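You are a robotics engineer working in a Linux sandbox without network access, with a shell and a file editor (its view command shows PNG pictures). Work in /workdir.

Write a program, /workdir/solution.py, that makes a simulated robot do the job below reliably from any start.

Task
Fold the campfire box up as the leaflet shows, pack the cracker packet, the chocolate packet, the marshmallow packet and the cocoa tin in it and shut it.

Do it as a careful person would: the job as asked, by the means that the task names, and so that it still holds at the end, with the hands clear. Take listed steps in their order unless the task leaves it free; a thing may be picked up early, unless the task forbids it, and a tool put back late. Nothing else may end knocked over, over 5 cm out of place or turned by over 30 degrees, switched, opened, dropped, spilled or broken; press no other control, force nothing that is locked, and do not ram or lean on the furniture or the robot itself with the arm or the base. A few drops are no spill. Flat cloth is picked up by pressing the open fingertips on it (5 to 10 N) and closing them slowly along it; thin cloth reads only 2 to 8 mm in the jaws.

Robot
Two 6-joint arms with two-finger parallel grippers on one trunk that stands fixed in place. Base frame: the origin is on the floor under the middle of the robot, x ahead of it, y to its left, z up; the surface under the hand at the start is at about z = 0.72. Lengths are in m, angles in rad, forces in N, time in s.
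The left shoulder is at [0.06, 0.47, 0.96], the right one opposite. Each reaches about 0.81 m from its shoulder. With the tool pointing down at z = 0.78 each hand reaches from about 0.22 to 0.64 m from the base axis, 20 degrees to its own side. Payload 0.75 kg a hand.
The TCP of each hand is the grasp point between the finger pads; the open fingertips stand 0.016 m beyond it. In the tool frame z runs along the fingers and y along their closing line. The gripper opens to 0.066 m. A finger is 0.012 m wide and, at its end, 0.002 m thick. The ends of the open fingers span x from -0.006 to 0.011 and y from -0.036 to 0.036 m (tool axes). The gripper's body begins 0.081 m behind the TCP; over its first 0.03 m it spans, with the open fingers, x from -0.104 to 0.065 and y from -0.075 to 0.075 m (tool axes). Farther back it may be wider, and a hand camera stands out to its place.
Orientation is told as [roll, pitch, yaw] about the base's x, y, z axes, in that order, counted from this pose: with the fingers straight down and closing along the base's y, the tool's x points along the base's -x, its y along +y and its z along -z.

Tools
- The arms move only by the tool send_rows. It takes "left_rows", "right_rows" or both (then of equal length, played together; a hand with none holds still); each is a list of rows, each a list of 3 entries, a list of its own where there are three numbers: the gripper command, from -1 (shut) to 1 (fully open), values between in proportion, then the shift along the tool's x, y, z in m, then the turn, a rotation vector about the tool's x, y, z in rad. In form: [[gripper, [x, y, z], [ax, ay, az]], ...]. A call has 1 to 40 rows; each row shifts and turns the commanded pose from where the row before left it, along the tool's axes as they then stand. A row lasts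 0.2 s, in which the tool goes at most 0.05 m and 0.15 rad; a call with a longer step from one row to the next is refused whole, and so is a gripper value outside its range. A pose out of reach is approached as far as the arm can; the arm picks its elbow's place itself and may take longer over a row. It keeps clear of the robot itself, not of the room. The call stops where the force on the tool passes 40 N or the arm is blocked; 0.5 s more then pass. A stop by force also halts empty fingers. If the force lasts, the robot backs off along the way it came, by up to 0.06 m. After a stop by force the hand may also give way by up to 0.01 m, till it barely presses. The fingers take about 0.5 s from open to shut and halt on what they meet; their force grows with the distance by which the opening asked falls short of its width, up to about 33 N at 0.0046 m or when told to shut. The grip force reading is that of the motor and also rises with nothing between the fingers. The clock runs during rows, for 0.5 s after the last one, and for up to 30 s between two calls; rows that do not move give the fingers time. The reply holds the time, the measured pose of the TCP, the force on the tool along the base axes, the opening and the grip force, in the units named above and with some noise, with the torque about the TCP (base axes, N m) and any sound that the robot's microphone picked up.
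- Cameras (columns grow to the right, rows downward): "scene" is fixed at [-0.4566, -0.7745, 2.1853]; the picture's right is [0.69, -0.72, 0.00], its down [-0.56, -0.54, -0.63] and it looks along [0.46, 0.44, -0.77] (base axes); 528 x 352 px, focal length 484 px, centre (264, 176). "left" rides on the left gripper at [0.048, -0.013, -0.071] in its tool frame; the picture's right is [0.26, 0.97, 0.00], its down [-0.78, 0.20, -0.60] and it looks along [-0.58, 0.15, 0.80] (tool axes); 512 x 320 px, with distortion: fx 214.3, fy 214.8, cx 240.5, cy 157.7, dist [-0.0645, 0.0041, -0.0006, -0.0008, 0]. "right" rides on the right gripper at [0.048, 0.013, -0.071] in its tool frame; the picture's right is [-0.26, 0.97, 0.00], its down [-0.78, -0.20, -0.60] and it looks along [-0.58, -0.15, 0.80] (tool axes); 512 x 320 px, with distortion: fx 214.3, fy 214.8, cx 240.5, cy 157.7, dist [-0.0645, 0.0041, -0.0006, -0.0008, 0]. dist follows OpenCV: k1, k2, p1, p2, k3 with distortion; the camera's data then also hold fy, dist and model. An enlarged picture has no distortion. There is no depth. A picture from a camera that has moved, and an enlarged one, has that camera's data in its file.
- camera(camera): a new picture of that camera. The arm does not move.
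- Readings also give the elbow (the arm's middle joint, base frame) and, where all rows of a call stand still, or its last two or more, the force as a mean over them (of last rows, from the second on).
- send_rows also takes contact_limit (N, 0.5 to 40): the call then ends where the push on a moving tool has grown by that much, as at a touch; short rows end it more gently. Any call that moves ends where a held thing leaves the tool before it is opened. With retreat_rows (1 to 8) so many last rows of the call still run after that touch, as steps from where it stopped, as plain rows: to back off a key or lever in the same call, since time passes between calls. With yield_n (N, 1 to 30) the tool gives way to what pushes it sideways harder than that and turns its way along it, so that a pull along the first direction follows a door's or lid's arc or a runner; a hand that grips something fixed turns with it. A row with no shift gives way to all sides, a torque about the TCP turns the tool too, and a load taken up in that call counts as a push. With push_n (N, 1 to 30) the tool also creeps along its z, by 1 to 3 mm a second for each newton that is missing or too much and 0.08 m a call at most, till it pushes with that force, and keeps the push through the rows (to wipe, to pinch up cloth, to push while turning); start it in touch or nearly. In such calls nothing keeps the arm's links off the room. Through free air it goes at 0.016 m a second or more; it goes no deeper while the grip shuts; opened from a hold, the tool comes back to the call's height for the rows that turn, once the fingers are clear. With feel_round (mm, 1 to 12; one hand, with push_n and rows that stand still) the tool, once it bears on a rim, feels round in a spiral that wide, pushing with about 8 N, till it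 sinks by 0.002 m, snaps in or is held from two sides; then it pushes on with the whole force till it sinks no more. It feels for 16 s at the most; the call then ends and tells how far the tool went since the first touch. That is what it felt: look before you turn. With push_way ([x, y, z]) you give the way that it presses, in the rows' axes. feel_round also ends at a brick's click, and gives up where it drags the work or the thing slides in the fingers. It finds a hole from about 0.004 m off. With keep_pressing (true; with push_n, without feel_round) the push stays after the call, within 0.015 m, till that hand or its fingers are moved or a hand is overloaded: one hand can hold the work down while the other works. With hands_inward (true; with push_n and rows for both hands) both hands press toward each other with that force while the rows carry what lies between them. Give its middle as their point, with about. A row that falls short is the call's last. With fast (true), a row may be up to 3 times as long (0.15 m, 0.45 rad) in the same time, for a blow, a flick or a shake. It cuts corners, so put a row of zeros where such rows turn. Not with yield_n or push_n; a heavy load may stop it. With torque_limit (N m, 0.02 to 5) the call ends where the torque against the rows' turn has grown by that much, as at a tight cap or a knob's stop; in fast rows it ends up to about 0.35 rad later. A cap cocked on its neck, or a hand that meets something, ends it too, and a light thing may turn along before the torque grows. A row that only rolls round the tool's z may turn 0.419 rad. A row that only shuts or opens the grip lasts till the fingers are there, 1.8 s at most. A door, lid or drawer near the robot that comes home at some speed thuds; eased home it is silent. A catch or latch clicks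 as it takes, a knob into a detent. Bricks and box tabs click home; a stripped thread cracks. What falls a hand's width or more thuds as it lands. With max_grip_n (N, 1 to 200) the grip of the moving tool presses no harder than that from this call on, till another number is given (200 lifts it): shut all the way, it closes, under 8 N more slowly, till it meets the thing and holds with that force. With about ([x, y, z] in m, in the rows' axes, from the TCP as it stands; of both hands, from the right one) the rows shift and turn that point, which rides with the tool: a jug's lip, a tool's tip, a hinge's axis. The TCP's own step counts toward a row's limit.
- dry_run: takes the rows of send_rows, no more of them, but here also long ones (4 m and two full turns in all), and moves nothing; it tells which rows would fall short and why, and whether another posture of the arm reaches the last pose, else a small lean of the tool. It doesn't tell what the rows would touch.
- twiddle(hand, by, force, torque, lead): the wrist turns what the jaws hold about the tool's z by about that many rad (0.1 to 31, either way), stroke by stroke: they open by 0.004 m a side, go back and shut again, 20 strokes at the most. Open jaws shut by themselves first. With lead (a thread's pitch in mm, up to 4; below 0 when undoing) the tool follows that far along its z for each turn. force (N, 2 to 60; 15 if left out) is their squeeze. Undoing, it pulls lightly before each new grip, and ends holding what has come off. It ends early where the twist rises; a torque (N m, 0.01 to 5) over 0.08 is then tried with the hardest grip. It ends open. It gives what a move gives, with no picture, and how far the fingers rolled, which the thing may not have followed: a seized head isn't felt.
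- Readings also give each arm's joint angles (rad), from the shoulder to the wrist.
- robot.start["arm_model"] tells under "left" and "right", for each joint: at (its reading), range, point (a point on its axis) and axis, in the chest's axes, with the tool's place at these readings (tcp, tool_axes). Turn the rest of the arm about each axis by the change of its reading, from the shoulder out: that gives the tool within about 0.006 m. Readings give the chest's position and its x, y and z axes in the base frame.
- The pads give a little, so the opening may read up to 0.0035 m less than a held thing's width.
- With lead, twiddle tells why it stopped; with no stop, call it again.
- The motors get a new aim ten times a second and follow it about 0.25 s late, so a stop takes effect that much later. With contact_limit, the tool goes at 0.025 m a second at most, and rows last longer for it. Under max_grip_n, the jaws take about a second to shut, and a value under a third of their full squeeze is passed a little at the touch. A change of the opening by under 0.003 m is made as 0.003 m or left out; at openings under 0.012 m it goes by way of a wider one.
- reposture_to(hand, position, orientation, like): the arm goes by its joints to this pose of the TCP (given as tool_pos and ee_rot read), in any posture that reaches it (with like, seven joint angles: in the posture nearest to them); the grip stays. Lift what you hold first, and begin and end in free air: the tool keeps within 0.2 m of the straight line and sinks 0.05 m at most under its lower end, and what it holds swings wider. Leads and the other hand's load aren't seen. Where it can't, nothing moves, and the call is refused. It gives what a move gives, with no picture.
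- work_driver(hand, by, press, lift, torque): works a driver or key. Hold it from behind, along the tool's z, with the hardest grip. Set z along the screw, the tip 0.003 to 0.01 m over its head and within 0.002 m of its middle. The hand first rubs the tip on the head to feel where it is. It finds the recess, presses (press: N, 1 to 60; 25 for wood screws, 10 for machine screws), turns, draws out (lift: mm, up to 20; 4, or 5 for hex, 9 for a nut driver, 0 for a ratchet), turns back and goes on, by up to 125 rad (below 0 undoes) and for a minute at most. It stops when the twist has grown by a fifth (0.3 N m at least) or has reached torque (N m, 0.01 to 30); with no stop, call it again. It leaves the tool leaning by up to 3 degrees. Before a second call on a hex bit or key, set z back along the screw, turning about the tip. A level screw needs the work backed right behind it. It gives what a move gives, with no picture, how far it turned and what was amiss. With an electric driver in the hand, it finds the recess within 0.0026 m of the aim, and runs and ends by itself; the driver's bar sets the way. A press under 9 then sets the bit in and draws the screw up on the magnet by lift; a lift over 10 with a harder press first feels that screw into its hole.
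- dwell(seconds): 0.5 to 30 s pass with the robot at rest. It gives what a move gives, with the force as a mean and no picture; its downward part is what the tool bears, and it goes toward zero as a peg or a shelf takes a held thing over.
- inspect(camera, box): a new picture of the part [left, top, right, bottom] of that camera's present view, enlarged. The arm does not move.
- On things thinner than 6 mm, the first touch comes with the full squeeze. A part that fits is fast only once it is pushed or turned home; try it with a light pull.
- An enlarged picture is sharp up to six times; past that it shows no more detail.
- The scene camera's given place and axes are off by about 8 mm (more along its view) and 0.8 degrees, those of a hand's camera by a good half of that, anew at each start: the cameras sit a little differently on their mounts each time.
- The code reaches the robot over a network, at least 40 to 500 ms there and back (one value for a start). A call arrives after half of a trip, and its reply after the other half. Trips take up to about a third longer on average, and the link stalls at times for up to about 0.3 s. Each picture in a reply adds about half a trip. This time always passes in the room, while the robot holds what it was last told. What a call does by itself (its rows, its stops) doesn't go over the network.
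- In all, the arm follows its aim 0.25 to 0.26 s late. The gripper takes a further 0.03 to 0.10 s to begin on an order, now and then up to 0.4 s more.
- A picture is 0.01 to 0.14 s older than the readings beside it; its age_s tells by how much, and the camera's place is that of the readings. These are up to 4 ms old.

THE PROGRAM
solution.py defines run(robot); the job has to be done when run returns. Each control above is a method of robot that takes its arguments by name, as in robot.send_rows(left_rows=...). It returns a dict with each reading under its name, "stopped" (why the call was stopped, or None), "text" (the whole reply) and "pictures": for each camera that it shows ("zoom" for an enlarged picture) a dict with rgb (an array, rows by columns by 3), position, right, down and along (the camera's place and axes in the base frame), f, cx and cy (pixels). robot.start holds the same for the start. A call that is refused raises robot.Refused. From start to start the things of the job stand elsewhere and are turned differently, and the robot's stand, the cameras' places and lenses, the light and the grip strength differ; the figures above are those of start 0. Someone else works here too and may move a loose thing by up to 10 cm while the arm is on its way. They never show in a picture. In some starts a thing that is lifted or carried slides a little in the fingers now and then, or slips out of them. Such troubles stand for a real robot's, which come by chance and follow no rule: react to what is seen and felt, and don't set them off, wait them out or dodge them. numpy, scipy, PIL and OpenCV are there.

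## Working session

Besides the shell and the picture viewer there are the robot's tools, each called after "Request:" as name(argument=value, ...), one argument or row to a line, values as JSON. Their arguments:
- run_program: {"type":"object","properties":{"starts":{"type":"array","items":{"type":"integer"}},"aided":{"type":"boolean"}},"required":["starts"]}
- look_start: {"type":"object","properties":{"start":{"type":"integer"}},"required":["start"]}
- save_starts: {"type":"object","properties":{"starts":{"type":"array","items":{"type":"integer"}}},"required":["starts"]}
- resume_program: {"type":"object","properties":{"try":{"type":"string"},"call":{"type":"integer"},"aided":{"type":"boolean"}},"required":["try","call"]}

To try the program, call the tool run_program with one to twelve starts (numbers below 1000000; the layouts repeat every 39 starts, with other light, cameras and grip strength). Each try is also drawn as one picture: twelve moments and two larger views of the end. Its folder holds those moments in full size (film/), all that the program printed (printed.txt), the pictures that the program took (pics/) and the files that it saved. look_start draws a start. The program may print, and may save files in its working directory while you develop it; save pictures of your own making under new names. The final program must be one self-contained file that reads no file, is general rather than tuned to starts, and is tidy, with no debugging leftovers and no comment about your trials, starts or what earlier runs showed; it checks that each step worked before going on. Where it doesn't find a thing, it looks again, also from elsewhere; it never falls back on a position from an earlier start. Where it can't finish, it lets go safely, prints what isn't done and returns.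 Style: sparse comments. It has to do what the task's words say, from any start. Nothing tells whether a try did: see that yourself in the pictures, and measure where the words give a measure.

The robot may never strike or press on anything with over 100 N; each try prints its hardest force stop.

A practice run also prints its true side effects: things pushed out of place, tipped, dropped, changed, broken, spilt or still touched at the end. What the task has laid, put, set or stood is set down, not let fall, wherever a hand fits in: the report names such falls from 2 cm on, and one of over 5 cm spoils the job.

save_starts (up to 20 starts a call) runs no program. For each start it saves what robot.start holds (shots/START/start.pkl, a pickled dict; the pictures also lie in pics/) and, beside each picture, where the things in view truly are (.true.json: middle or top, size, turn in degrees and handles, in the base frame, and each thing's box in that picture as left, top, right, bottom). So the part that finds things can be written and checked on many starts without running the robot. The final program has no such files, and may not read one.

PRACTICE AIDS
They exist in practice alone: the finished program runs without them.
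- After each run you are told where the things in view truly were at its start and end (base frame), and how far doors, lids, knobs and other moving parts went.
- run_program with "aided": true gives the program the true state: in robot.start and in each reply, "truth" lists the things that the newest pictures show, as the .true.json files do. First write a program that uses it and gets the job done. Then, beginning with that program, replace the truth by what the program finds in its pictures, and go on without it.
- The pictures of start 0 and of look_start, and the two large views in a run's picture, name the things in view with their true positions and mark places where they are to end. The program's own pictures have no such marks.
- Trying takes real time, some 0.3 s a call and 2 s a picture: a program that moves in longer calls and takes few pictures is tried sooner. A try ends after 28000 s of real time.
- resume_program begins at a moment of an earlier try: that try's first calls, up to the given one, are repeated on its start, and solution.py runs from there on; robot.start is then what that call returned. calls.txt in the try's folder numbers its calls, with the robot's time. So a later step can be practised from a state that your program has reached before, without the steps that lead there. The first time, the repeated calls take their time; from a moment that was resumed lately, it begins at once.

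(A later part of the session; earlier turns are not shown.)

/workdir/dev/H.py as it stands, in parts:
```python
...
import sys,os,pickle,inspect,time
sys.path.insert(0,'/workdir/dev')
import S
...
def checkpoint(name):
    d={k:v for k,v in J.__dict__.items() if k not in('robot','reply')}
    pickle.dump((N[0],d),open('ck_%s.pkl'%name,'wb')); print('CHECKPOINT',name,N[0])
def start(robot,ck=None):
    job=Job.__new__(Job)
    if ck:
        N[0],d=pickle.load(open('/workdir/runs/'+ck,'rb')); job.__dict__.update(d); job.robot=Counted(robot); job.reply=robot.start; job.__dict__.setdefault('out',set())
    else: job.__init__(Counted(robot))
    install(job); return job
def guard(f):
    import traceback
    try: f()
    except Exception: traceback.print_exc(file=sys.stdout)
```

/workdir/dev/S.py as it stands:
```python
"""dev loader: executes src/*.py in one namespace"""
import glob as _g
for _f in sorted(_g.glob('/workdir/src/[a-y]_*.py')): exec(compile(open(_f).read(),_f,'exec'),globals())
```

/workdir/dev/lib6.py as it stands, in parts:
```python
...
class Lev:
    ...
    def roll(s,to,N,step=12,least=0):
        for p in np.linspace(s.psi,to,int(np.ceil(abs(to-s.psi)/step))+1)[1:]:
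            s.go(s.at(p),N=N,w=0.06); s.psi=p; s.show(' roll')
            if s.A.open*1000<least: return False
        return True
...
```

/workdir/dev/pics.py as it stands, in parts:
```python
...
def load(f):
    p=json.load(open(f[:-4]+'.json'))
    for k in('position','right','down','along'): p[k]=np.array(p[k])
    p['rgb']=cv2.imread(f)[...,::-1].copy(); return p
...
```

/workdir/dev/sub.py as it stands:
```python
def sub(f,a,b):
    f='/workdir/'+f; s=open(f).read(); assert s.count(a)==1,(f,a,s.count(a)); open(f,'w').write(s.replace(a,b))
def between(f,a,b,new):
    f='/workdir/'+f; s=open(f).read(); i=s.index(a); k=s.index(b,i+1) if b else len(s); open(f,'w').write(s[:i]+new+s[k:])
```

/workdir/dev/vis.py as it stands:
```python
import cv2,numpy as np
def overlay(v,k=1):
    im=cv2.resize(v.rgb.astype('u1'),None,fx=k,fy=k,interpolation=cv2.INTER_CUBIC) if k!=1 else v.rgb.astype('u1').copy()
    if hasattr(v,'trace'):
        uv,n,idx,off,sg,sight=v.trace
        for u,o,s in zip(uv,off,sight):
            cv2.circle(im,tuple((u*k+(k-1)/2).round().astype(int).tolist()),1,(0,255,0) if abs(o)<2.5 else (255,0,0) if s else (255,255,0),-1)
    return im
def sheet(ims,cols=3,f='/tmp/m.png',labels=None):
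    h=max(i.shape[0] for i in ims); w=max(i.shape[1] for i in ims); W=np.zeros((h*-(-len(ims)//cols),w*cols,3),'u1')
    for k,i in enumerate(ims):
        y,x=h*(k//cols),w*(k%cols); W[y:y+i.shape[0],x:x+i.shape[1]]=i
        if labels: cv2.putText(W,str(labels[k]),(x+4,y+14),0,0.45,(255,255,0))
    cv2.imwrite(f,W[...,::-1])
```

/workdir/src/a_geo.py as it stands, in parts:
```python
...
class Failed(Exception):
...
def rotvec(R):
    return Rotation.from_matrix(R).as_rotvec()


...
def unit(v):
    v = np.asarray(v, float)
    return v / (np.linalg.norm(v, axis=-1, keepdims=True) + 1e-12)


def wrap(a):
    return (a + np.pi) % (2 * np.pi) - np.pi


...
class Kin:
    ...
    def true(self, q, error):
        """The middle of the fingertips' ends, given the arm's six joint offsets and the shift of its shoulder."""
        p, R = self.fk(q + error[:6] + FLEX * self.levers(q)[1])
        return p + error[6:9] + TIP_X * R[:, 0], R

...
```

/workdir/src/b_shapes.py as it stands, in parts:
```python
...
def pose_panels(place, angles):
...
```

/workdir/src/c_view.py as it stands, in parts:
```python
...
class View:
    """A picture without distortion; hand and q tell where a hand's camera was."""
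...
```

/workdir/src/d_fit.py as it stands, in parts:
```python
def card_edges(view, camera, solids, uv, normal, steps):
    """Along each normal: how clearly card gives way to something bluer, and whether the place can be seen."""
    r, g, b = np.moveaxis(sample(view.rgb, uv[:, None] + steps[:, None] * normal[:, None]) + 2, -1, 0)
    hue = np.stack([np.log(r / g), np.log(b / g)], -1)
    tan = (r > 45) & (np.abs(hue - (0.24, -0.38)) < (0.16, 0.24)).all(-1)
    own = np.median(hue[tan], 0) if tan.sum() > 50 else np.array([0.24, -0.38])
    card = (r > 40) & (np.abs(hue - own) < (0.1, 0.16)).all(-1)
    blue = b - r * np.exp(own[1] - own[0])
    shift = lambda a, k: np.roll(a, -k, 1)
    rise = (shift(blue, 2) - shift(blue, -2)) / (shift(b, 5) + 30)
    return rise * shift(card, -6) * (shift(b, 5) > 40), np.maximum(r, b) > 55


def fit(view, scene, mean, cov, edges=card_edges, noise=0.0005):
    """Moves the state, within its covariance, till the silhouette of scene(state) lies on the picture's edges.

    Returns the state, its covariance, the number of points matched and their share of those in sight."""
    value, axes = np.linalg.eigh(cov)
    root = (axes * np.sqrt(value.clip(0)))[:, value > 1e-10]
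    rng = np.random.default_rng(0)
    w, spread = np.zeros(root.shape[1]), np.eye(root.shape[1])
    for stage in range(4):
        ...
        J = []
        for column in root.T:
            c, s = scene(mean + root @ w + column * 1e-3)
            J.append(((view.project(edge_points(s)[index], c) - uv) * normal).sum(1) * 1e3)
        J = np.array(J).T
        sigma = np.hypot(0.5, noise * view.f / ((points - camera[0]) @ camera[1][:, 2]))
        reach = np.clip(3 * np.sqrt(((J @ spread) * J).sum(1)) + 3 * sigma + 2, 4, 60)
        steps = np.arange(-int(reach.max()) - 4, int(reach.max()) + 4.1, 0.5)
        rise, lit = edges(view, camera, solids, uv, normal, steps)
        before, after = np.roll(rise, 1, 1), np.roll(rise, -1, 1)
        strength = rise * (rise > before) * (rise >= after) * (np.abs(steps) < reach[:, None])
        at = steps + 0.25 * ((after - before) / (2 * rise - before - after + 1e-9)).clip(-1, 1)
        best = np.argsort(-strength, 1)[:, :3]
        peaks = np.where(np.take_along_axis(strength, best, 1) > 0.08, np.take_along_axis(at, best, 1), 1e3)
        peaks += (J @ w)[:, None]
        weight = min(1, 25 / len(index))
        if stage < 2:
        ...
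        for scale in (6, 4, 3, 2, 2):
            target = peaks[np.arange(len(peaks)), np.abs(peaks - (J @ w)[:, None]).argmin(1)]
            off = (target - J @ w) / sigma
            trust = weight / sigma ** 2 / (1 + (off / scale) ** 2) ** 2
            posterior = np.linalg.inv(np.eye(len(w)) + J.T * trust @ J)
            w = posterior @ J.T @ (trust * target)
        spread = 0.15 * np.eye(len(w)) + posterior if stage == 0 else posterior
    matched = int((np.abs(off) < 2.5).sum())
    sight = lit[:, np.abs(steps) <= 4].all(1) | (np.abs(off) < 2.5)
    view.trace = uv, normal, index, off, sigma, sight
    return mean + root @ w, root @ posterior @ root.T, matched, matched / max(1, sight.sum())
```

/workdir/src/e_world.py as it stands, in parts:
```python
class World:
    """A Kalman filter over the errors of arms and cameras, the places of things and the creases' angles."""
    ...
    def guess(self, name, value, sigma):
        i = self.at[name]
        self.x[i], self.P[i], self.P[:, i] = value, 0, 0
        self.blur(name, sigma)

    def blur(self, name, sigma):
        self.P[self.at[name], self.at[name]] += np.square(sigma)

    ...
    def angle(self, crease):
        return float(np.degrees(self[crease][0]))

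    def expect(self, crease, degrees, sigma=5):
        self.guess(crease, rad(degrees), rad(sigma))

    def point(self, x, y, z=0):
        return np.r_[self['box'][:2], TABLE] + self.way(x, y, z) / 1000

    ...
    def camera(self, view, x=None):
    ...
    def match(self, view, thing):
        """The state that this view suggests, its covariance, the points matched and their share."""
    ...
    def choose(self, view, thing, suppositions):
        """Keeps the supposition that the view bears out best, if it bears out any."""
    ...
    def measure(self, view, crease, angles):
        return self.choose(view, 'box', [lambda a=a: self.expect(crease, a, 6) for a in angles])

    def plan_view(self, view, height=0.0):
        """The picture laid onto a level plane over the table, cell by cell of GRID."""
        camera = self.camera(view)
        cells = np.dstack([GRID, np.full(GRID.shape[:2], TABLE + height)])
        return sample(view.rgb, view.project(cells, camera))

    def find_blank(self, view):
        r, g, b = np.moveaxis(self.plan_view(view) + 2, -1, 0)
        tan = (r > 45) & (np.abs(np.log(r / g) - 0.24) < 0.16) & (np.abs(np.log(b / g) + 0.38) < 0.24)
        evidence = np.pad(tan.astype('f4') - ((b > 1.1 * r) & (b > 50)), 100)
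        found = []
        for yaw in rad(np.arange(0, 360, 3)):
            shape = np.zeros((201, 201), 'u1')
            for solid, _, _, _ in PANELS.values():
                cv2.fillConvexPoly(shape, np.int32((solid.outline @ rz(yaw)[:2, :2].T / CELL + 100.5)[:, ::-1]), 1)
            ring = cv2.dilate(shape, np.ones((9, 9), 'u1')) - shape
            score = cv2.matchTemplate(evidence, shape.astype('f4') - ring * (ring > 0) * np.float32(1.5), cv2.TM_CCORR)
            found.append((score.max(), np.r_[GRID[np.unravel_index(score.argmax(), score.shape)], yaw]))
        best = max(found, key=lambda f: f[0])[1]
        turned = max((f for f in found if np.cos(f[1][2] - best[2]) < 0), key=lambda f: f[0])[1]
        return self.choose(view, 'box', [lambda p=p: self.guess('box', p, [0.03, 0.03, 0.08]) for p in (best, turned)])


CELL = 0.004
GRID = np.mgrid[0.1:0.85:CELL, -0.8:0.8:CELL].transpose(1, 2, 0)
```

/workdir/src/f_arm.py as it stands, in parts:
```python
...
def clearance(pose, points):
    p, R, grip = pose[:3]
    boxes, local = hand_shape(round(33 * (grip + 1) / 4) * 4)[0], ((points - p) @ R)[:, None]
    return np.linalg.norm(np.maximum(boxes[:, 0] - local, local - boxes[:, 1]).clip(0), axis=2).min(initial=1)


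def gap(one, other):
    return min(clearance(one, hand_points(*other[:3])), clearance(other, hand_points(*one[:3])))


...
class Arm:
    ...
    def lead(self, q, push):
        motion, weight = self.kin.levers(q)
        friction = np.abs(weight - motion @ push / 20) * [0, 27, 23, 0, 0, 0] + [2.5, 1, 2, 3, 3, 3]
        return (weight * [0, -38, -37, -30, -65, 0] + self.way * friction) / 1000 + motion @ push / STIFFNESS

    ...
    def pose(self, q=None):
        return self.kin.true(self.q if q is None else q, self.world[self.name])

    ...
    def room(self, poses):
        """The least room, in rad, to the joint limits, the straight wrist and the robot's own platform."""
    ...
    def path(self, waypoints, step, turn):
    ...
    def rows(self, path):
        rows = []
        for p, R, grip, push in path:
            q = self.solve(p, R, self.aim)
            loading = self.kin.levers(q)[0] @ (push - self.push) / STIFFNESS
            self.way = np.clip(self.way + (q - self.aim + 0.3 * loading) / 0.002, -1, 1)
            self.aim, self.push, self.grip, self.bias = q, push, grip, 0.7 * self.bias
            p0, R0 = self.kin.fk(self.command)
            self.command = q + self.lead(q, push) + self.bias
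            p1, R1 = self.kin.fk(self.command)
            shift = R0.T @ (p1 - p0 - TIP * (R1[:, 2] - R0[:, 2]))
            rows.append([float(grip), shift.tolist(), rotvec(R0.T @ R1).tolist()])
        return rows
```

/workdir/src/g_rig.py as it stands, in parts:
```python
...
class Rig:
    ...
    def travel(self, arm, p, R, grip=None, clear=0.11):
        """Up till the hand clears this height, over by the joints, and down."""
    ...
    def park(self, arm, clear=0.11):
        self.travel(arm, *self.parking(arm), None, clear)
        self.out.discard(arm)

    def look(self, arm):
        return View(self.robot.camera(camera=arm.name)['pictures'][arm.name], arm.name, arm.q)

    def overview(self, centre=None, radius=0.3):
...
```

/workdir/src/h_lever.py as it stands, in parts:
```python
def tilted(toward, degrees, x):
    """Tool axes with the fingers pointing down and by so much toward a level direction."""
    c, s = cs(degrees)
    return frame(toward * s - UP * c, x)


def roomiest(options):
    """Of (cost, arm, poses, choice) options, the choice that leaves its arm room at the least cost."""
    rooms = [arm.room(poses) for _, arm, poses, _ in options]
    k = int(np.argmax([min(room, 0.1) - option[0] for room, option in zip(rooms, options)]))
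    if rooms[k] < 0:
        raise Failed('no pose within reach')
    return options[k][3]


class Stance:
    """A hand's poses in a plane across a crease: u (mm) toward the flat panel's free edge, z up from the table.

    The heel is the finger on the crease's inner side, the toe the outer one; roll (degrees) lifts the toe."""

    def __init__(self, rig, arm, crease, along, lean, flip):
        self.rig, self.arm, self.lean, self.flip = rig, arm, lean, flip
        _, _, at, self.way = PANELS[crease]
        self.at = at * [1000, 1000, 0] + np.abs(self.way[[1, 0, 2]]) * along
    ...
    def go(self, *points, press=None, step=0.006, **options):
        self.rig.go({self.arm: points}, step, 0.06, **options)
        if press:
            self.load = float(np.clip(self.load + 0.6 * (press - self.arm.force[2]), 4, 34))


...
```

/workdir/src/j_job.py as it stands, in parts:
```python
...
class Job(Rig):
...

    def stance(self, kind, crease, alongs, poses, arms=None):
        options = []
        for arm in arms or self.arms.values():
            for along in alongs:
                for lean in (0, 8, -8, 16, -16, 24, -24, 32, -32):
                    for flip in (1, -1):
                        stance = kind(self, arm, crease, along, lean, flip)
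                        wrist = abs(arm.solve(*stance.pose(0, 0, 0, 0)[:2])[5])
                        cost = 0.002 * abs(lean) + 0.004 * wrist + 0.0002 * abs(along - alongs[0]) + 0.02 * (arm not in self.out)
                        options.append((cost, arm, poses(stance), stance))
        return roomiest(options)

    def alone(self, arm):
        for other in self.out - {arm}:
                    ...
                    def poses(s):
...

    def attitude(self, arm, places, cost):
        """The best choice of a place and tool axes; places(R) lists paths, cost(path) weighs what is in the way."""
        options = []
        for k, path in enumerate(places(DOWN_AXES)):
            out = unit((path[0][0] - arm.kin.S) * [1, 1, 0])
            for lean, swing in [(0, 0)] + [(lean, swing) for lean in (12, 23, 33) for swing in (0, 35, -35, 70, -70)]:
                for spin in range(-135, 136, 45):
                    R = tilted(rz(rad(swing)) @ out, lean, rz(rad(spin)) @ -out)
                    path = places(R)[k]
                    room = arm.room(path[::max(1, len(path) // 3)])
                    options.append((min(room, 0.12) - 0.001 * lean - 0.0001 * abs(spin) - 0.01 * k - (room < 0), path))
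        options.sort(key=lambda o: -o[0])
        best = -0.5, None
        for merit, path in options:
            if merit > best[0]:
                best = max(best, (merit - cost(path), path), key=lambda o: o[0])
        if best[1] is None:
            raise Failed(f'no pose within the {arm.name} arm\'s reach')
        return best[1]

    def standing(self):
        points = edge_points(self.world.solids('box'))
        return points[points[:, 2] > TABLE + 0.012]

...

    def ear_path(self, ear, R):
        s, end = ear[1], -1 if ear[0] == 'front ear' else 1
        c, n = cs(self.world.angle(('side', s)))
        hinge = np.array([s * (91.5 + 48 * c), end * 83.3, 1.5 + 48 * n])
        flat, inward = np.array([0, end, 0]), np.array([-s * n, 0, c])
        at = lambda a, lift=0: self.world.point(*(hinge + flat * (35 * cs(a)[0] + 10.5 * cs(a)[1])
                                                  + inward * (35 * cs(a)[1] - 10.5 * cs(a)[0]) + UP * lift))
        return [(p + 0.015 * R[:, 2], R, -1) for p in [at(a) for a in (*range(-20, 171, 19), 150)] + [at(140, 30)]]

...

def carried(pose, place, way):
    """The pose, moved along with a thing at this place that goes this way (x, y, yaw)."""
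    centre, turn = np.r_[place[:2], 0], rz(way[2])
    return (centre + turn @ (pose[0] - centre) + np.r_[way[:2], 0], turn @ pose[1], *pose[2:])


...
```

View /tmp/m.png

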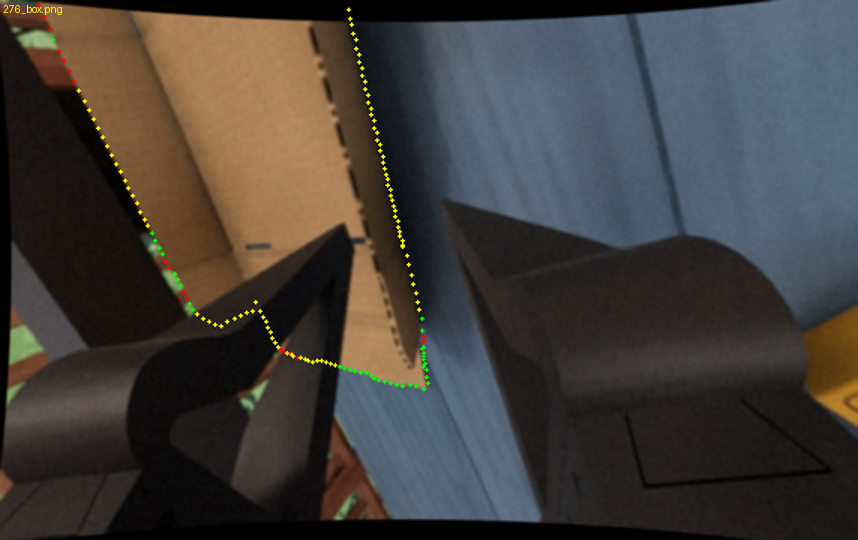

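```bash
cd /workdir; python3 - <<'E'
import sys; sys.path.insert(0,'/workdir/dev')
from sub import *
between('src/d_fit.py',"    card = (r > 40)","def fit(",'''    card = (r > 24) & (np.abs(hue - own) < np.add((0.1, 0.16), 3 / r[..., None])).all(-1)
    table = b > 1.08 * r + 2
    blue = b - r * np.exp(own[1] - own[0])
    shift = lambda a, k: np.roll(a, -k, 1)
    rise = (shift(blue, 2) - shift(blue, -2)) / (shift(b, 5) + 30)
    return rise * shift(card, -6) * shift(table, 5), card | table


''')
sub('src/d_fit.py',"lit[:, np.abs(steps) <= 4].all(1)","(known[:, np.abs(steps) <= 4].mean(1) > 0.6)")
sub('src/d_fit.py',"rise, lit = ","rise, known = ")
sub('src/d_fit.py',"gives way to something bluer, and whether the place can be seen","gives way to the blue table, and whether it is one of the two")
E
cat > /tmp/a.py <<'E'
import sys,pickle,json; sys.path.insert(0,'/workdir/dev')
from S import *
for n in range(39):
    st=pickle.load(open(f'/workdir/shots/{n}/start.pkl','rb')); w=World(); v=View(st['pictures']['scene'])
    ok=w.find_blank(v); t=json.load(open(f'/workdir/shots/{n}/pics/000_scene.true.json'))
    t=t if isinstance(t,list) else t.get('things',t)
    b=[x for x in t if x['name']=='campfire box'][0]
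    m=w.match(v,'box')
    pl=w.plan_view(v)+2; lr=np.log(pl[...,2]/pl[...,0])[60:110,80:320]
    out=[]
    for h in HANDS:
        im=View(st['pictures'][h]).rgb+2; l=np.log(im[...,2]/im[...,0]); out.append((np.median(l[l>0.08]), np.median(l[270:320,150:200])))
    print(n,ok,m[2],'%.2f'%m[3],((w['box'][:2]-b['centre'][:2])*1000).round(),round(np.degrees(wrap(w['box'][2]-rad(b['yaw'])))),'table %.2f'%np.median(lr[lr>0.05]),np.round(out,2).ravel())
E
python3 /tmp/a.py
```

```text
0 True 157 0.93 [ 9. -5.] 0 table 0.37 [ 0.31 -0.21  0.4  -0.22]
1 True 102 0.80 [  7. -23.] 0 table 0.44 [ 0.42 -0.08  0.49  0.07]
2 True 229 0.94 [ 9. 11.] 0 table 0.30 [ 0.36 -0.19  0.33 -0.24]
3 True 222 0.96 [15. 12.] 1 table 0.33 [ 0.34 -0.41  0.3  -0.39]
4 True 187 0.82 [-14.  -1.] -1 table 0.32 [ 0.29 -0.22  0.3  -0.44]
5 True 166 0.98 [ 9. 12.] 0 table 0.41 [ 0.42 -0.1   0.4  -0.28]
6 False 21 0.13 [-332.   -4.] 21 table 0.32 [ 0.27 -0.28  0.31  0.28]
7 True 268 0.99 [6. 6.] 1 table 0.45 [ 0.4  -0.1   0.41 -0.17]
8 True 220 0.92 [-6. -5.] 0 table 0.38 [ 0.33 -0.19  0.4  -0.23]
9 True 171 0.91 [-6.  1.] 0 table 0.31 [ 0.3  -0.22  0.16 -0.38]
10 True 213 0.83 [4. 6.] 0 table 0.49 [ 0.43 -0.04  0.48 -0.09]
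11 True 138 0.85 [7. 1.] 0 table 0.49 [ 0.41 -0.01  0.43 -0.14]
12 True 212 0.85 [-1. -7.] 0 table 0.42 [ 0.4  -0.14  0.51 -0.16]
13 True 256 0.99 [11. 11.] 0 table 0.42 [ 0.38 -0.14  0.32 -0.42]
14 True 238 0.96 [-9. -1.] 0 table 0.42 [ 0.32 -0.13  0.37 -0.07]
15 False 0 0.00 [-458.   87.] -20 table 0.32 [ 0.26 -0.25  0.36 -0.08]
16 True 260 0.98 [ 6. 11.] 0 table 0.34 [ 0.26 -0.23  0.33 -0.36]
17 True 268 0.98 [ -6. -11.] -1 table 0.48 [ 0.34 -0.07  0.44 -0.04]
18 True 187 0.90 [-11.  11.] 0 table 0.38 [ 0.37 -0.16  0.43 -0.23]
19 True 226 1.00 [-26.  -2.] 0 table 0.46 [ 0.38 -0.18  0.46  0.04]
20 True 193 0.96 [11. -8.] 0 table 0.46 [ 0.37 -0.11  0.41 -0.29]
21 True 192 0.92 [-4.  7.] 1 table 0.28 [ 0.39 -0.04  0.46 -0.15]
22 True 251 0.92 [-1. -6.] -1 table 0.48 [ 0.39 -0.09  0.37  0.06]
23 True 182 0.97 [1. 4.] 1 table 0.30 [ 0.35 -0.16  0.37 -0.4 ]
24 True 169 0.93 [10. 21.] 0 table 0.30 [ 0.32 -0.21  0.28 -0.59]
25 True 199 0.90 [1. 8.] 0 table 0.52 [ 0.47 -0.07  0.43 -0.21]
26 True 222 0.93 [-6. -1.] 0 table 0.33 [ 0.43 -0.08  0.35 -0.21]
27 True 267 0.99 [-7.  4.] 0 table 0.34 [ 0.32 -0.22  0.33 -0.17]
28 True 188 0.99 [-2. -4.] 1 table 0.41 [ 0.37 -0.14  0.35 -0.13]
29 True 186 0.96 [15. 12.] 0 table 0.43 [ 0.38 -0.07  0.43 -0.16]
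30 True 202 0.89 [-7. -2.] 0 table 0.58 [ 0.47 -0.04  0.47 -0.11]
31 True 221 0.97 [ -8. -13.] -2 table 0.35 [ 0.34 -0.17  0.32 -0.26]
32 True 255 0.99 [3. 4.] 0 table 0.33 [ 0.29 -0.25  0.36 -0.3 ]
33 True 172 0.86 [29. -7.] 0 table 0.31 [ 0.41 -0.1   0.3  -0.2 ]
34 True 243 0.95 [-4. -2.] 0 table 0.47 [ 0.43 -0.12  0.44 -0.16]
35 True 198 0.98 [  1. -12.] 0 table 0.36 [ 0.31 -0.19  0.4  -0.3 ]
36 True 168 0.85 [7. 4.] 0 table 0.44 [ 0.32 -0.22  0.4  -0.07]
37 True 231 0.99 [12. -7.] 0 table 0.26 [ 0.24 -0.22  0.39  0.03]
38 True 243 0.97 [-12.   4.] -1 table 0.37 [ 0.26 -0.22  0.37 -0.02]
```

```bash
cd /workdir; python3 - <<'E'
import sys; sys.path.insert(0,'/workdir/dev')
from sub import *
sub('src/d_fit.py',"3 / r[..., None]","1.5 / r[..., None]")
sub('src/d_fit.py',"shift(table, 5), card | table","shift(table, 5), (card | table) & (np.maximum(r, b) > 50)")
between('src/e_world.py',"    def find_blank(","CELL = ",'''    def find_box(self, view):
        """Searches the whole table for the box, folded as it is known to be."""
        r, g, b = np.moveaxis(self.plan_view(view) + 2, -1, 0)
        tan = (r > 40) & (np.abs(np.log(r / g) - 0.24) < 0.16) & (np.abs(np.log(b / g) + 0.38) < 0.24)
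        evidence = np.pad(tan.astype('f4') - ((b > 1.1 * r) & (b > 50)), 100)
        sight = np.array([0.4, 0, TABLE]) - self.camera(view)[0]
        angles, found = [self[name][0] for name in CREASES], []
        for yaw in rad(np.arange(0, 360, 3)):
            shape = np.zeros((201, 201), 'u1')
            for solid, p, R in pose_panels(np.array([0, 0, yaw]), angles):
                corners = solid.outline @ R[:, :2].T + p
                corners = corners[:, :2] - (corners[:, 2:] - TABLE) * sight[:2] / sight[2]
                cv2.fillConvexPoly(shape, np.int32((corners / CELL + 100.5)[:, ::-1]), 1)
            ring = cv2.dilate(shape, np.ones((9, 9), 'u1')) - shape
            score = cv2.matchTemplate(evidence, shape.astype('f4') - ring * (ring > 0) * np.float32(1.5), cv2.TM_CCORR)
            found.append((score.max(), np.r_[GRID[np.unravel_index(score.argmax(), score.shape)], yaw]))
        best = max(found, key=lambda f: f[0])[1]
        turned = max((f for f in found if np.cos(f[1][2] - best[2]) < 0), key=lambda f: f[0])[1]
        return self.choose(view, 'box', [lambda p=p, k=k: self.guess('box', p, np.multiply([0.03, 0.03, 0.08], k))
                                         for p, k in ((best, 0.4), (best, 1), (turned, 0.4))])


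''')
sub('src/j_job.py','find_blank','find_box')
E
sed -i 's/find_blank/find_box/; s/,.table %.2f.*$/)/' /tmp/a.py; python3 /tmp/a.py | awk '{printf "%s | ", $0} NR%4==0{print ""}'
```

```text
0 True 158 0.96 [ 9. -5.] 0 | 1 True 102 0.90 [  9. -26.] 0 | 2 True 230 0.97 [ 7. 12.] 0 | 3 True 222 0.97 [14. 12.] 1 | 
4 True 188 0.93 [-14.  -1.] -1 | 5 True 167 0.98 [ 9. 12.] 0 | 6 True 156 0.88 [  1. -13.] 0 | 7 True 269 0.99 [ 3. -2.] 0 | 
8 True 221 0.97 [-8. -8.] 0 | 9 True 171 0.96 [-6.  0.] 0 | 10 True 211 0.99 [4. 6.] 0 | 11 True 133 0.90 [8. 1.] 0 | 
12 True 212 0.89 [-2. -7.] 0 | 13 True 255 0.99 [13. 14.] 0 | 14 True 238 0.98 [-9. -1.] 0 | 15 False 0 0.00 [-458.   87.] -20 | 
16 True 259 0.98 [ 8. 13.] -1 | 17 True 268 0.98 [ -6. -11.] -1 | 18 True 185 0.96 [-17.  13.] -1 | 19 True 224 1.00 [-26.  -2.] 0 | 
20 True 192 1.00 [11. -4.] 0 | 21 True 192 0.98 [-3.  7.] 1 | 22 True 251 1.00 [-2. -8.] -1 | 23 True 181 0.99 [1. 4.] 1 | 
24 True 169 0.95 [ 6. 26.] 0 | 25 True 199 0.96 [4. 6.] 0 | 26 True 221 0.97 [-4. -7.] 0 | 27 True 267 0.99 [-6.  5.] 0 | 
28 True 187 0.99 [-6. -5.] 1 | 29 True 186 0.98 [17. 24.] 0 | 30 True 197 0.95 [-5. -4.] 0 | 31 True 219 0.99 [ -4. -12.] -2 | 
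32 True 255 0.99 [4. 6.] 0 | 33 True 172 0.92 [29. -6.] 0 | 34 True 243 0.98 [-4. -3.] 0 | 35 True 194 0.98 [  1. -12.] 0 | 
36 True 167 0.91 [6. 4.] 0 | 37 True 231 0.99 [10. -7.] 0 | 38 True 243 0.99 [-12.   5.] -1 | 
```

Request:
resume_program(
  try="044_start2",
  call=272,
  aided=true,
)

```text
start 2: the program ran to its end; ended at 555 s after 35 calls; force stops 0; side effects: none; picture: runs/048_start2/film.png
truly, at the start (base frame, m): campfire box middle [0.41, -0.009, 0.721], turned -7.0 degrees; cracker packet middle [0.58, -0.298, 0.734], turned 128.0 degrees; campfire box inside top [0.411, -0.008, 0.723], turned -7.0 degrees; chocolate packet middle [0.45, -0.364, 0.729], turned -122.0 degrees; marshmallow packet middle [0.596, 0.399, 0.734], turned -98.0 degrees; cocoa tin middle [0.402, 0.413, 0.734], turned 51.0 degrees; campfire box lid flap middle [0.448, 0.309, 0.721], turned to 0.0 degrees (shut 90.0, open 0.0); campfire box lid middle [0.436, 0.207, 0.721], turned to 0.0 degrees (shut 90.0, open 0.0); campfire box left lid wing middle [0.331, 0.223, 0.721], turned to 0.0 degrees (shut 90.0, open 0.0); campfire box left front ear middle [0.282, -0.107, 0.721], turned to -0.0 degrees (shut 90.0, open 0.0); campfire box right lid wing middle [0.542, 0.198, 0.721], turned to 0.0 degrees (shut 90.0, open 0.0); campfire box wall top middle [0.394, -0.149, 0.721], turned to -0.0 degrees (shut 90.0, open 0.0); campfire box front wall middle [0.398, -0.12, 0.721], turned to -0.0 degrees (shut 90.0, open 0.0); campfire box inner wall middle [0.391, -0.176, 0.721], turned to -0.0 degrees (shut 90.0, open 0.0); campfire box back wall middle [0.423, 0.102, 0.721], turned to -0.0 degrees (shut 90.0, open 0.0); campfire box left side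 middle [0.295, 0.004, 0.721], turned to 0.0 degrees (shut 90.0, open 0.0)
truly, at the end (base frame, m): campfire box middle [0.398, -0.009, 0.722], turned 0.0 degrees; cracker packet middle [0.58, -0.298, 0.734], turned 128.0 degrees; campfire box inside top [0.398, -0.007, 0.723], turned 0.0 degrees; chocolate packet middle [0.45, -0.364, 0.729], turned -122.0 degrees; marshmallow packet middle [0.596, 0.399, 0.734], turned -98.0 degrees; cocoa tin middle [0.402, 0.413, 0.734], turned 51.0 degrees; campfire box back wall middle [0.397, 0.103, 0.722], turned to 0.0 degrees (shut 90.0, open 0.0); campfire box right side middle [0.5, -0.008, 0.744], turned to 65.5 degrees (shut 90.0, open 0.0); campfire box left side middle [0.3, -0.01, 0.746], turned to 73.8 degrees (shut 90.0, open 0.0); campfire box right back ear middle [0.499, 0.103, 0.744], turned to 0.5 degrees (shut 90.0, open 0.0); campfire box left back ear middle [0.298, 0.101, 0.745], turned to -1.1 degrees (shut 90.0, open 0.0); campfire box front wall middle [0.399, -0.121, 0.722], turned to 0.2 degrees (shut 90.0, open 0.0); campfire box lid middle [0.397, 0.209, 0.722], turned to -0.0 degrees (shut 90.0, open 0.0); campfire box right front ear middle [0.501, -0.121, 0.744], turned to 0.4 degrees (shut 90.0, open 0.0); campfire box wall top middle [0.399, -0.149, 0.722], turned to 0.3 degrees (shut 90.0, open 0.0); campfire box left front ear middle [0.3, -0.122, 0.745], turned to -0.8 degrees (shut 90.0, open 0.0)
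truly, parts that move: campfire box lid flap turns from 90 (shut) to 0 (open) degrees: 0 at the start, 0 to 0 on the way, 0 at the end; campfire box lid turns from 90 (shut) to 0 (open) degrees: 0 at the start, 0 to 0.1 on the way, -0 at the end; campfire box left lid wing turns from 90 (shut) to 0 (open) degrees: 0 at the start, 0 to 0.5 on the way, 0.5 at the end; campfire box left front ear turns from 90 (shut) to 0 (open) degrees: -0 at the start, -1 to 12.9 on the way, -0.8 at the end; campfire box right lid wing turns from 90 (shut) to 0 (open) degrees: 0 at the start, 0 to 0.1 on the way, 0.1 at the end; campfire box wall top turns from 90 (shut) to 0 (open) degrees: -0 at the start, -0 to 1.4 on the way, 0.3 at the end; campfire box front wall turns from 90 (shut) to 0 (open) degrees: -0 at the start, -1.9 to 0.2 on the way, 0.2 at the end; campfire box inner wall turns from 90 (shut) to 0 (open) degrees: -0 at the start, -0 to 1.4 on the way, 1.4 at the end
```

```bash
cd /workdir; dev/o
```

```text
#273 481 travel:shift r[106 1 62] e[1.8 1.5 0.2] F[1 -1 -5] o66 lfe=-1 ls=73 rs=67 b[-9 0 -0]  
#275 490 travel:shift r[125 -57 66] e[-1.8 -1.9 -2.5] F[-3 -2 2] o31 lfe=-1 ls=73 rs=67 b[-9 0 -0]  
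  VIEW 276 right ok n73 0.96 ls=74 rs=63 | lfe=-1 ls=73 rs=67 b[6 2 1]
#277 492 shift r[107 -55 33] e[0.4 0.3 -0.3] F[1 0 3] o31 lbe=-1 lfe=-1 ls=73 rs=67 b[6 2 1]  
#278 495 shift r[105 -56 31] e[-1.3 -0.6 -2.2] F[-1 -1 3] o2 lbe=-1 lfe=-1 ls=73 rs=63 b[4 1 1]  
#279 498 shift r[158 22 32] e[0.8 -0.1 -1.2] F[-9 -9 2] o2 lbe=-1 lfe=-1 ls=73 rs=63 b[49 65 8]  
#280 499 withdraw r[172 15 72] e[0.3 -0.6 -1.7] F[0 1 -5] o27 lbe=-1 lfe=-1 ls=73 rs=63 b[49 65 8]  
  VIEW 281 right ok n51 0.93 ls=74 rs=64 | lbe=-1 lfe=-1 ls=73 rs=63 b[4 -0 0]
#282 502 travel:shift r[123 -57 64] e[-1.3 -1.8 -6.7] F[6 5 -1] o30 lbe=-1 lfe=-1 ls=73 rs=63 b[4 -0 0]  
  VIEW 283 right ok n96 0.94 ls=74 rs=65 | lbe=-1 lfe=-1 ls=73 rs=63 b[4 -0 -0]
#284 504 shift r[106 -56 34] e[0.4 -1.1 -0.6] F[2 2 3] o30 lbe=-1 lfe=-1 ls=73 rs=63 b[4 -0 -0]  
#285 507 shift r[105 -56 32] e[-0.7 -0.7 -2.6] F[-2 -1 3] o2 lbe=-1 lfe=-1 ls=73 rs=64 b[4 -0 -0]  
#286 509 shift r[123 -29 33] e[0.4 -0.0 -1.7] F[-11 -8 3] o2 lbe=-1 lfe=-1 ls=73 rs=65 b[19 21 3]  
#287 510 withdraw r[135 -46 71] e[-0.2 -1.3 -2.3] F[1 2 -4] o27 lbe=-1 lfe=-1 ls=73 rs=65 b[19 21 3]  
  VIEW 288 right ok n62 0.81 ls=74 rs=66 | lbe=-1 lfe=-1 ls=73 rs=65 b[3 -1 0]
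#289 513 travel:shift r[121 -55 72] e[-1.1 0.1 -0.4] F[-12 -7 3] o30 lbe=-1 lfe=-1 ls=73 rs=65 b[3 -1 0]  
  VIEW 290 right ok n92 0.85 ls=74 rs=67 | lbe=-1 lfe=-1 ls=73 rs=65 b[3 -1 0]
#291 515 shift r[103 -57 30] e[-1.5 -2.3 -5.3] F[4 2 -0] o30 lbe=-1 lfe=-1 ls=73 rs=65 b[3 -1 0]  
#292 517 shift r[101 -58 30] e[-3.6 -2.6 -5.0] F[-9 -5 3] o2 lbe=-1 lfe=-1 ls=73 rs=65 b[2 -0 0]  
#293 519 shift r[116 -39 34] e[1.0 -0.3 -1.1] F[-13 -8 3] o2 lbe=-1 lfe=-1 ls=73 rs=66 b[15 14 2 t1]  
#294 520 withdraw r[127 -56 73] e[-0.1 -0.9 -1.2] F[5 3 -5] o27 lbe=-1 lfe=-1 ls=73 rs=66 b[15 14 2]  
  VIEW 295 right ok n51 0.78 ls=74 rs=67 | lbe=-1 lfe=-1 ls=73 rs=66 b[3 -1 0]
CHECKPOINT mid 295
#296 528 travel:park r[-322 -195 232] e[0.4 1.0 2.0] F[1 6 2] o27 lbe=-1 lfe=-1 ls=73 b[3 -1 0]  
#297 529 travel:hold l[-105 584 209] e[-3.7 0.2 -1.2] F[0 -0 -0] o66 lbe=-1 lfe=-1 ls=73 b[3 -1 0]  
#299 536 travel:hold l[-2 40 13] e[-2.3 -0.2 -1.0] F[-8 6 4] o0 lbe=-1 lfe=-1 ls=73 rs=66 b[3 -1 0]  
#300 537 hold l[-3 41 5] e[-2.7 0.6 0.8] F[-10 11 30] o0 lbe=-1 lfe=-1 ls=73 rs=66 b[3 -1 0]  
#301 541 travel:tuck r[-126 -112 26] e[0.1 0.9 -0.4] F[0 0 3] o0 lbe=-1 lfe=-1 ls=73 rs=66 b[3 -2 0]  
#302 546 tuck r[-92 -49 38] e[-2.7 1.3 1.2] F[-6 -11 6] o0 fw=-2 iw=1 lbe=-1 lfe=13 ls=105 rs=66 wt=1 b[4 -2 0]  
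#303 548 tuck r[-77 -65 69] e[-1.3 -1.6 -2.5] F[1 2 -4] o0 iw=1 lbe=-1 lfe=-1 ls=74 rs=66 b[4 -2 0]  
#304 550 lift_off l[-2 40 23] e[-0.0 0.1 -2.2] F[10 -8 -6] o0 iw=1 lbe=-1 lfe=-1 ls=74 rs=66 b[4 -2 0]  
iw=1 lbe=-1 lfe=-1 ls=74 rs=66
#306 554 travel:park r[-322 -194 232] e[-0.1 1.7 1.8] F[0 5 1] o0 lbe=-1 lfe=-1 ls=74 rs=66 b[4 -2 0]  
#307 554 travel:hold l[-2 40 23] e[0.0 0.0 0.0] F[7 -5 -5] o0 lbe=-1 lfe=-1 ls=74 rs=66 b[4 -2 0] ERR row 21 steps farther than a row can; nothing moved 
Traceback (most recent call last):
  File "/workdir/dev/H.py", line 70, in guard
    try: f()
         ~^^
  File "solution.py", line 4, in <lambda>
    j=start(robot,'044_start2/ck_s2.pkl'); guard(lambda:job(j))
                                                        ~~~^^^
  File "solution.py", line 9, in job
    j.tuck(e); j.overview(j.world.point(0,0),0.2); print(angles())
    ~~~~~~^^^
  File "/workdir/src/j_job.py", line 183, in tuck
    self.hold(other, [(0, -end * 40), (-ear[1] * 30, -end * 40)], path[::3])
    ~~~~~~~~~^^^^^^^^^^^^^^^^^^^^^^^^^^^^^^^^^^^^^^^^^^^^^^^^^^^^^^^^^^^^^^^
  File "/workdir/src/j_job.py", line 163, in hold
    self.travel(arm, p + UP * 0.01, R, -1, 0.085)
    ~~~~~~~~~~~^^^^^^^^^^^^^^^^^^^^^^^^^^^^^^^^^^
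  File "/workdir/src/g_rig.py", line 78, in travel
    self.go({arm: points + [(p, R)]}, 0.04, 0.12)
    ~~~~~~~^^^^^^^^^^^^^^^^^^^^^^^^^^^^^^^^^^^^^^
  File "/workdir/dev/H.py", line 40, in _go
    if err: raise err
            ^^^^^^^^^
  File "/workdir/dev/H.py", line 28, in _go
    try: go0(self,moves,*a,**k)
         ~~~^^^^^^^^^^^^^^^^^^^
  File "/workdir/src/g_rig.py", line 46, in go
    raise Stopped(trouble)
S.Stopped: row 21 steps farther than a row can; nothing moved
```

```bash
cd /workdir
python3 - <<'E'
import sys; sys.path.insert(0,'/workdir/dev')
from sub import *
between('src/f_arm.py',"            p0, R0 = self.kin.fk(self.command)",None,'''            goal = q + self.lead(q, push) + self.bias
            shift, spin = self.step(goal)
            over = max(np.linalg.norm(shift) / 0.047, np.linalg.norm(spin) / 0.14)
            if over > 1:
                goal = self.command + (goal - self.command) / over
                shift, spin = self.step(goal)
            self.command = goal
            rows.append([float(grip), shift.tolist(), spin.tolist()])
        return rows

    def step(self, goal):
        (p0, R0), (p1, R1) = self.kin.fk(self.command), self.kin.fk(goal)
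        return R0.T @ (p1 - p0 - TIP * (R1[:, 2] - R0[:, 2])), rotvec(R0.T @ R1)
''')
between('src/h_lever.py','def roomiest(','class Stance','''def roomiest(options, hindrance=lambda choice: 0):
    """Of (cost, arm, poses, choice) options, the choice that leaves its arm room at the least cost and hindrance."""
    rooms = [arm.room(poses) for _, arm, poses, _ in options]
    merits = [(min(room, 0.12) - cost, choice) for room, (cost, _, _, choice) in zip(rooms, options) if room > 0]
    best = -0.5, None
    for merit, choice in sorted(merits, key=lambda m: -m[0]):
        if merit > best[0]:
            best = max(best, (merit - hindrance(choice), choice), key=lambda m: m[0])
    if best[1] is None:
        raise Failed('no pose within reach')
    return best[1]


''')
sub('src/j_job.py','def stance(self, kind, crease, alongs, poses, arms=None):','def stance(self, kind, crease, alongs, poses, arms=None, hindrance=lambda stance: 0):')
sub('src/j_job.py','''poses(stance), stance))
        return roomiest(options)''','''poses(stance), stance))
        return roomiest(options, hindrance)''')
between('src/j_job.py','    def attitude(','    def standing','''    def attitude(self, arm, paths, hindrance):
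        """The best of the paths that paths(R) lists for tool axes R."""
        out, options = unit((paths(DOWN_AXES)[0][0][0] - arm.kin.S) * [1, 1, 0]), []
        for lean, swing in [(0, 0)] + [(lean, swing) for lean in (12, 23, 33) for swing in (0, 35, -35, 70, -70)]:
            for spin in range(-135, 136, 45):
                for k, path in enumerate(paths(tilted(rz(rad(swing)) @ out, lean, rz(rad(spin)) @ -out))):
                    options.append((0.001 * lean + 0.0001 * abs(spin) + 0.01 * k, arm, path[::max(1, len(path) // 3)], path))
        return roomiest(options, hindrance)

''')
between('src/j_job.py','    def ear_path(','def carried','''    def clamp(self, arm, side, along, avoid):
        """Pinches a side upright and presses it on the table."""
        world = self.world
        s = self.stance(Stance, side, [along], lambda s: [s.pose(8, 75, 0, 50, 0), s.pose(0, 12, 0, 0, 0)], [arm],
                        lambda s: 2 * max(0, 0.1 - clearance(s.pose(0, 12, 0, 0, 0), avoid)))
        self.travel(arm, *s.pose(8, 75, 0, 50, 0)[:3], 0.075)
        world.blur('box', [0.004, 0.004, 0.02])
        if not world.measure(self.look(arm), side, [world.angle(side)]):
            raise Failed('lost sight of the box')
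        s.go(s.pose(8, 60, 0, 50, 0), s.pose(8, 14, 0, 50, 0), step=0.012)
        s.go(*[s.pose(8 * t, 12, 0, 50 * t, 0) for t in (0.7, 0.4, 0.1, 0)], max_grip_n=200)
        s.go(s.pose(0, 12, 0, 0, 0, push=(0, -12)))
        return s

    def unclamp(self, s):
        s.go(s.pose(0, 12, 0, 0, 0), *[s.pose(8 * t, 14, 0, 50 * t, 0) for t in (0.2, 0.5, 1)], s.pose(8, 70, 0, 50, 0), step=0.012)

    def tuck(self, ear):
        side, end = ear[1], -1 if ear[0] == 'front ear' else 1
        arm, other = (self.lid_arm, self.front_arm)[::end]
        at = lambda a, z=48: self.world.point(side * (91.5 - 36 * cs(a)[1] + 11 * cs(a)[0]),
                                              end * (83.3 + 36 * cs(a)[0] + 11 * cs(a)[1]), z)
        self.alone(other)
        s = self.clamp(other, ('side', side), -end * 55, np.linspace(at(165), at(165, 220), 8))
        held = (*other.pose(), -1)
        sweep = [at(a) for a in (*range(-20, 166, 15), 165, 140)] + [at(130, 85)]
        path = self.attitude(arm, lambda R: [[(p + 0.016 * R[:, 2], R, -1) for p in sweep]],
                             lambda path: 5 * max(0, 0.03 - min(gap(held, pose) for pose in path[7::3])))
        self.travel(arm, *path[0], 0.075)
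        self.go({arm: path[1:-2]}, 0.008)
        self.go({arm: path[-2:]}, 0.01)
        self.world.expect(ear, 90, 8)
        self.park(arm)
        self.unclamp(s)


''')
E
cat > solution.py <<'E'
import sys,os; sys.path.insert(0,'/workdir/dev')
from H import *
def run(robot):
    j=start(robot,'048_start2/ck_mid.pkl'); guard(lambda:job(j))
def job(j):
    for e in (('front ear',-1),('front ear',1),('back ear',1),('back ear',-1)):
        j.tuck(e); j.overview(j.world.point(0,0),0.2); print(angles())
    for a in j.arms.values(): j.park(a)
    j.world.blur('box',[0.005,0.005,0.03])
    j.world.see(j.overview(j.world.point(0,0),0.25)); checkpoint('ears')
E
```

```text
(no output)
```

Request:
resume_program(
  try="048_start2",
  call=295,
  aided=true,
)

```text
start 2: the program ran to its end; ended at 675 s after 52 calls; force stops 0; side effects: none; picture: runs/049_start2/film.png
truly, at the start (base frame, m): campfire box middle [0.41, -0.009, 0.721], turned -7.0 degrees; cracker packet middle [0.58, -0.298, 0.734], turned 128.0 degrees; campfire box inside top [0.411, -0.008, 0.723], turned -7.0 degrees; chocolate packet middle [0.45, -0.364, 0.729], turned -122.0 degrees; marshmallow packet middle [0.596, 0.399, 0.734], turned -98.0 degrees; cocoa tin middle [0.402, 0.413, 0.734], turned 51.0 degrees; campfire box lid flap middle [0.448, 0.309, 0.721], turned to 0.0 degrees (shut 90.0, open 0.0); campfire box lid middle [0.436, 0.207, 0.721], turned to 0.0 degrees (shut 90.0, open 0.0); campfire box left lid wing middle [0.331, 0.223, 0.721], turned to 0.0 degrees (shut 90.0, open 0.0); campfire box left front ear middle [0.282, -0.107, 0.721], turned to -0.0 degrees (shut 90.0, open 0.0); campfire box right lid wing middle [0.542, 0.198,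 0.721], turned to 0.0 degrees (shut 90.0, open 0.0); campfire box wall top middle [0.394, -0.149, 0.721], turned to -0.0 degrees (shut 90.0, open 0.0); campfire box front wall middle [0.398, -0.12, 0.721], turned to -0.0 degrees (shut 90.0, open 0.0); campfire box inner wall middle [0.391, -0.176, 0.721], turned to -0.0 degrees (shut 90.0, open 0.0); campfire box back wall middle [0.423, 0.102, 0.721], turned to -0.0 degrees (shut 90.0, open 0.0); campfire box left side middle [0.295, 0.004, 0.721], turned to 0.0 degrees (shut 90.0, open 0.0)
truly, at the end (base frame, m): campfire box middle [0.393, -0.01, 0.722], turned 0.0 degrees; cracker packet middle [0.58, -0.298, 0.734], turned 128.0 degrees; campfire box inside top [0.393, -0.008, 0.723], turned 0.0 degrees; chocolate packet middle [0.45, -0.364, 0.729], turned -122.0 degrees; marshmallow packet middle [0.596, 0.399, 0.734], turned -98.0 degrees; cocoa tin middle [0.402, 0.413, 0.734], turned 51.0 degrees; campfire box left front ear middle [0.319, -0.107, 0.753], turned to 62.8 degrees (shut 90.0, open 0.0); campfire box lid flap middle [0.393, 0.31, 0.722], turned to 0.0 degrees (shut 90.0, open 0.0); campfire box left side middle [0.294, -0.01, 0.746], turned to 74.2 degrees (shut 90.0, open 0.0); campfire box inner wall middle [0.393, -0.178, 0.722], turned to 0.2 degrees (shut 90.0, open 0.0); campfire box wall top middle [0.393, -0.15, 0.722], turned to 0.1 degrees (shut 90.0, open 0.0); campfire box front wall middle [0.393, -0.122, 0.722], turned to 0.1 degrees (shut 90.0, open 0.0); campfire box left back ear middle [0.321, 0.076, 0.753], turned to 83.0 degrees (shut 90.0, open 0.0); campfire box left lid wing middle [0.286, 0.211, 0.722], turned to 0.5 degrees (shut 90.0, open 0.0); campfire box lid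 middle [0.393, 0.208, 0.721], turned to 0.1 degrees (shut 90.0, open 0.0)
truly, parts that move: campfire box lid flap turns from 90 (shut) to 0 (open) degrees: 0 at the start, 0 to 0 on the way, 0 at the end; campfire box lid turns from 90 (shut) to 0 (open) degrees: 0 at the start, 0 to 0.1 on the way, 0.1 at the end; campfire box left lid wing turns from 90 (shut) to 0 (open) degrees: 0 at the start, 0 to 0.5 on the way, 0.5 at the end; campfire box left front ear turns from 90 (shut) to 0 (open) degrees: -0 at the start, -1 to 159.1 on the way, 62.8 at the end; campfire box right lid wing turns from 90 (shut) to 0 (open) degrees: 0 at the start, 0 to 0.1 on the way, 0.1 at the end; campfire box wall top turns from 90 (shut) to 0 (open) degrees: -0 at the start, -0 to 0.2 on the way, 0.1 at the end; campfire box front wall turns from 90 (shut) to 0 (open) degrees: -0 at the start, -0 to 0.2 on the way, 0.1 at the end; campfire box inner wall turns from 90 (shut) to 0 (open) degrees: -0 at the start, -0 to 0.2 on the way, 0.2 at the end
```

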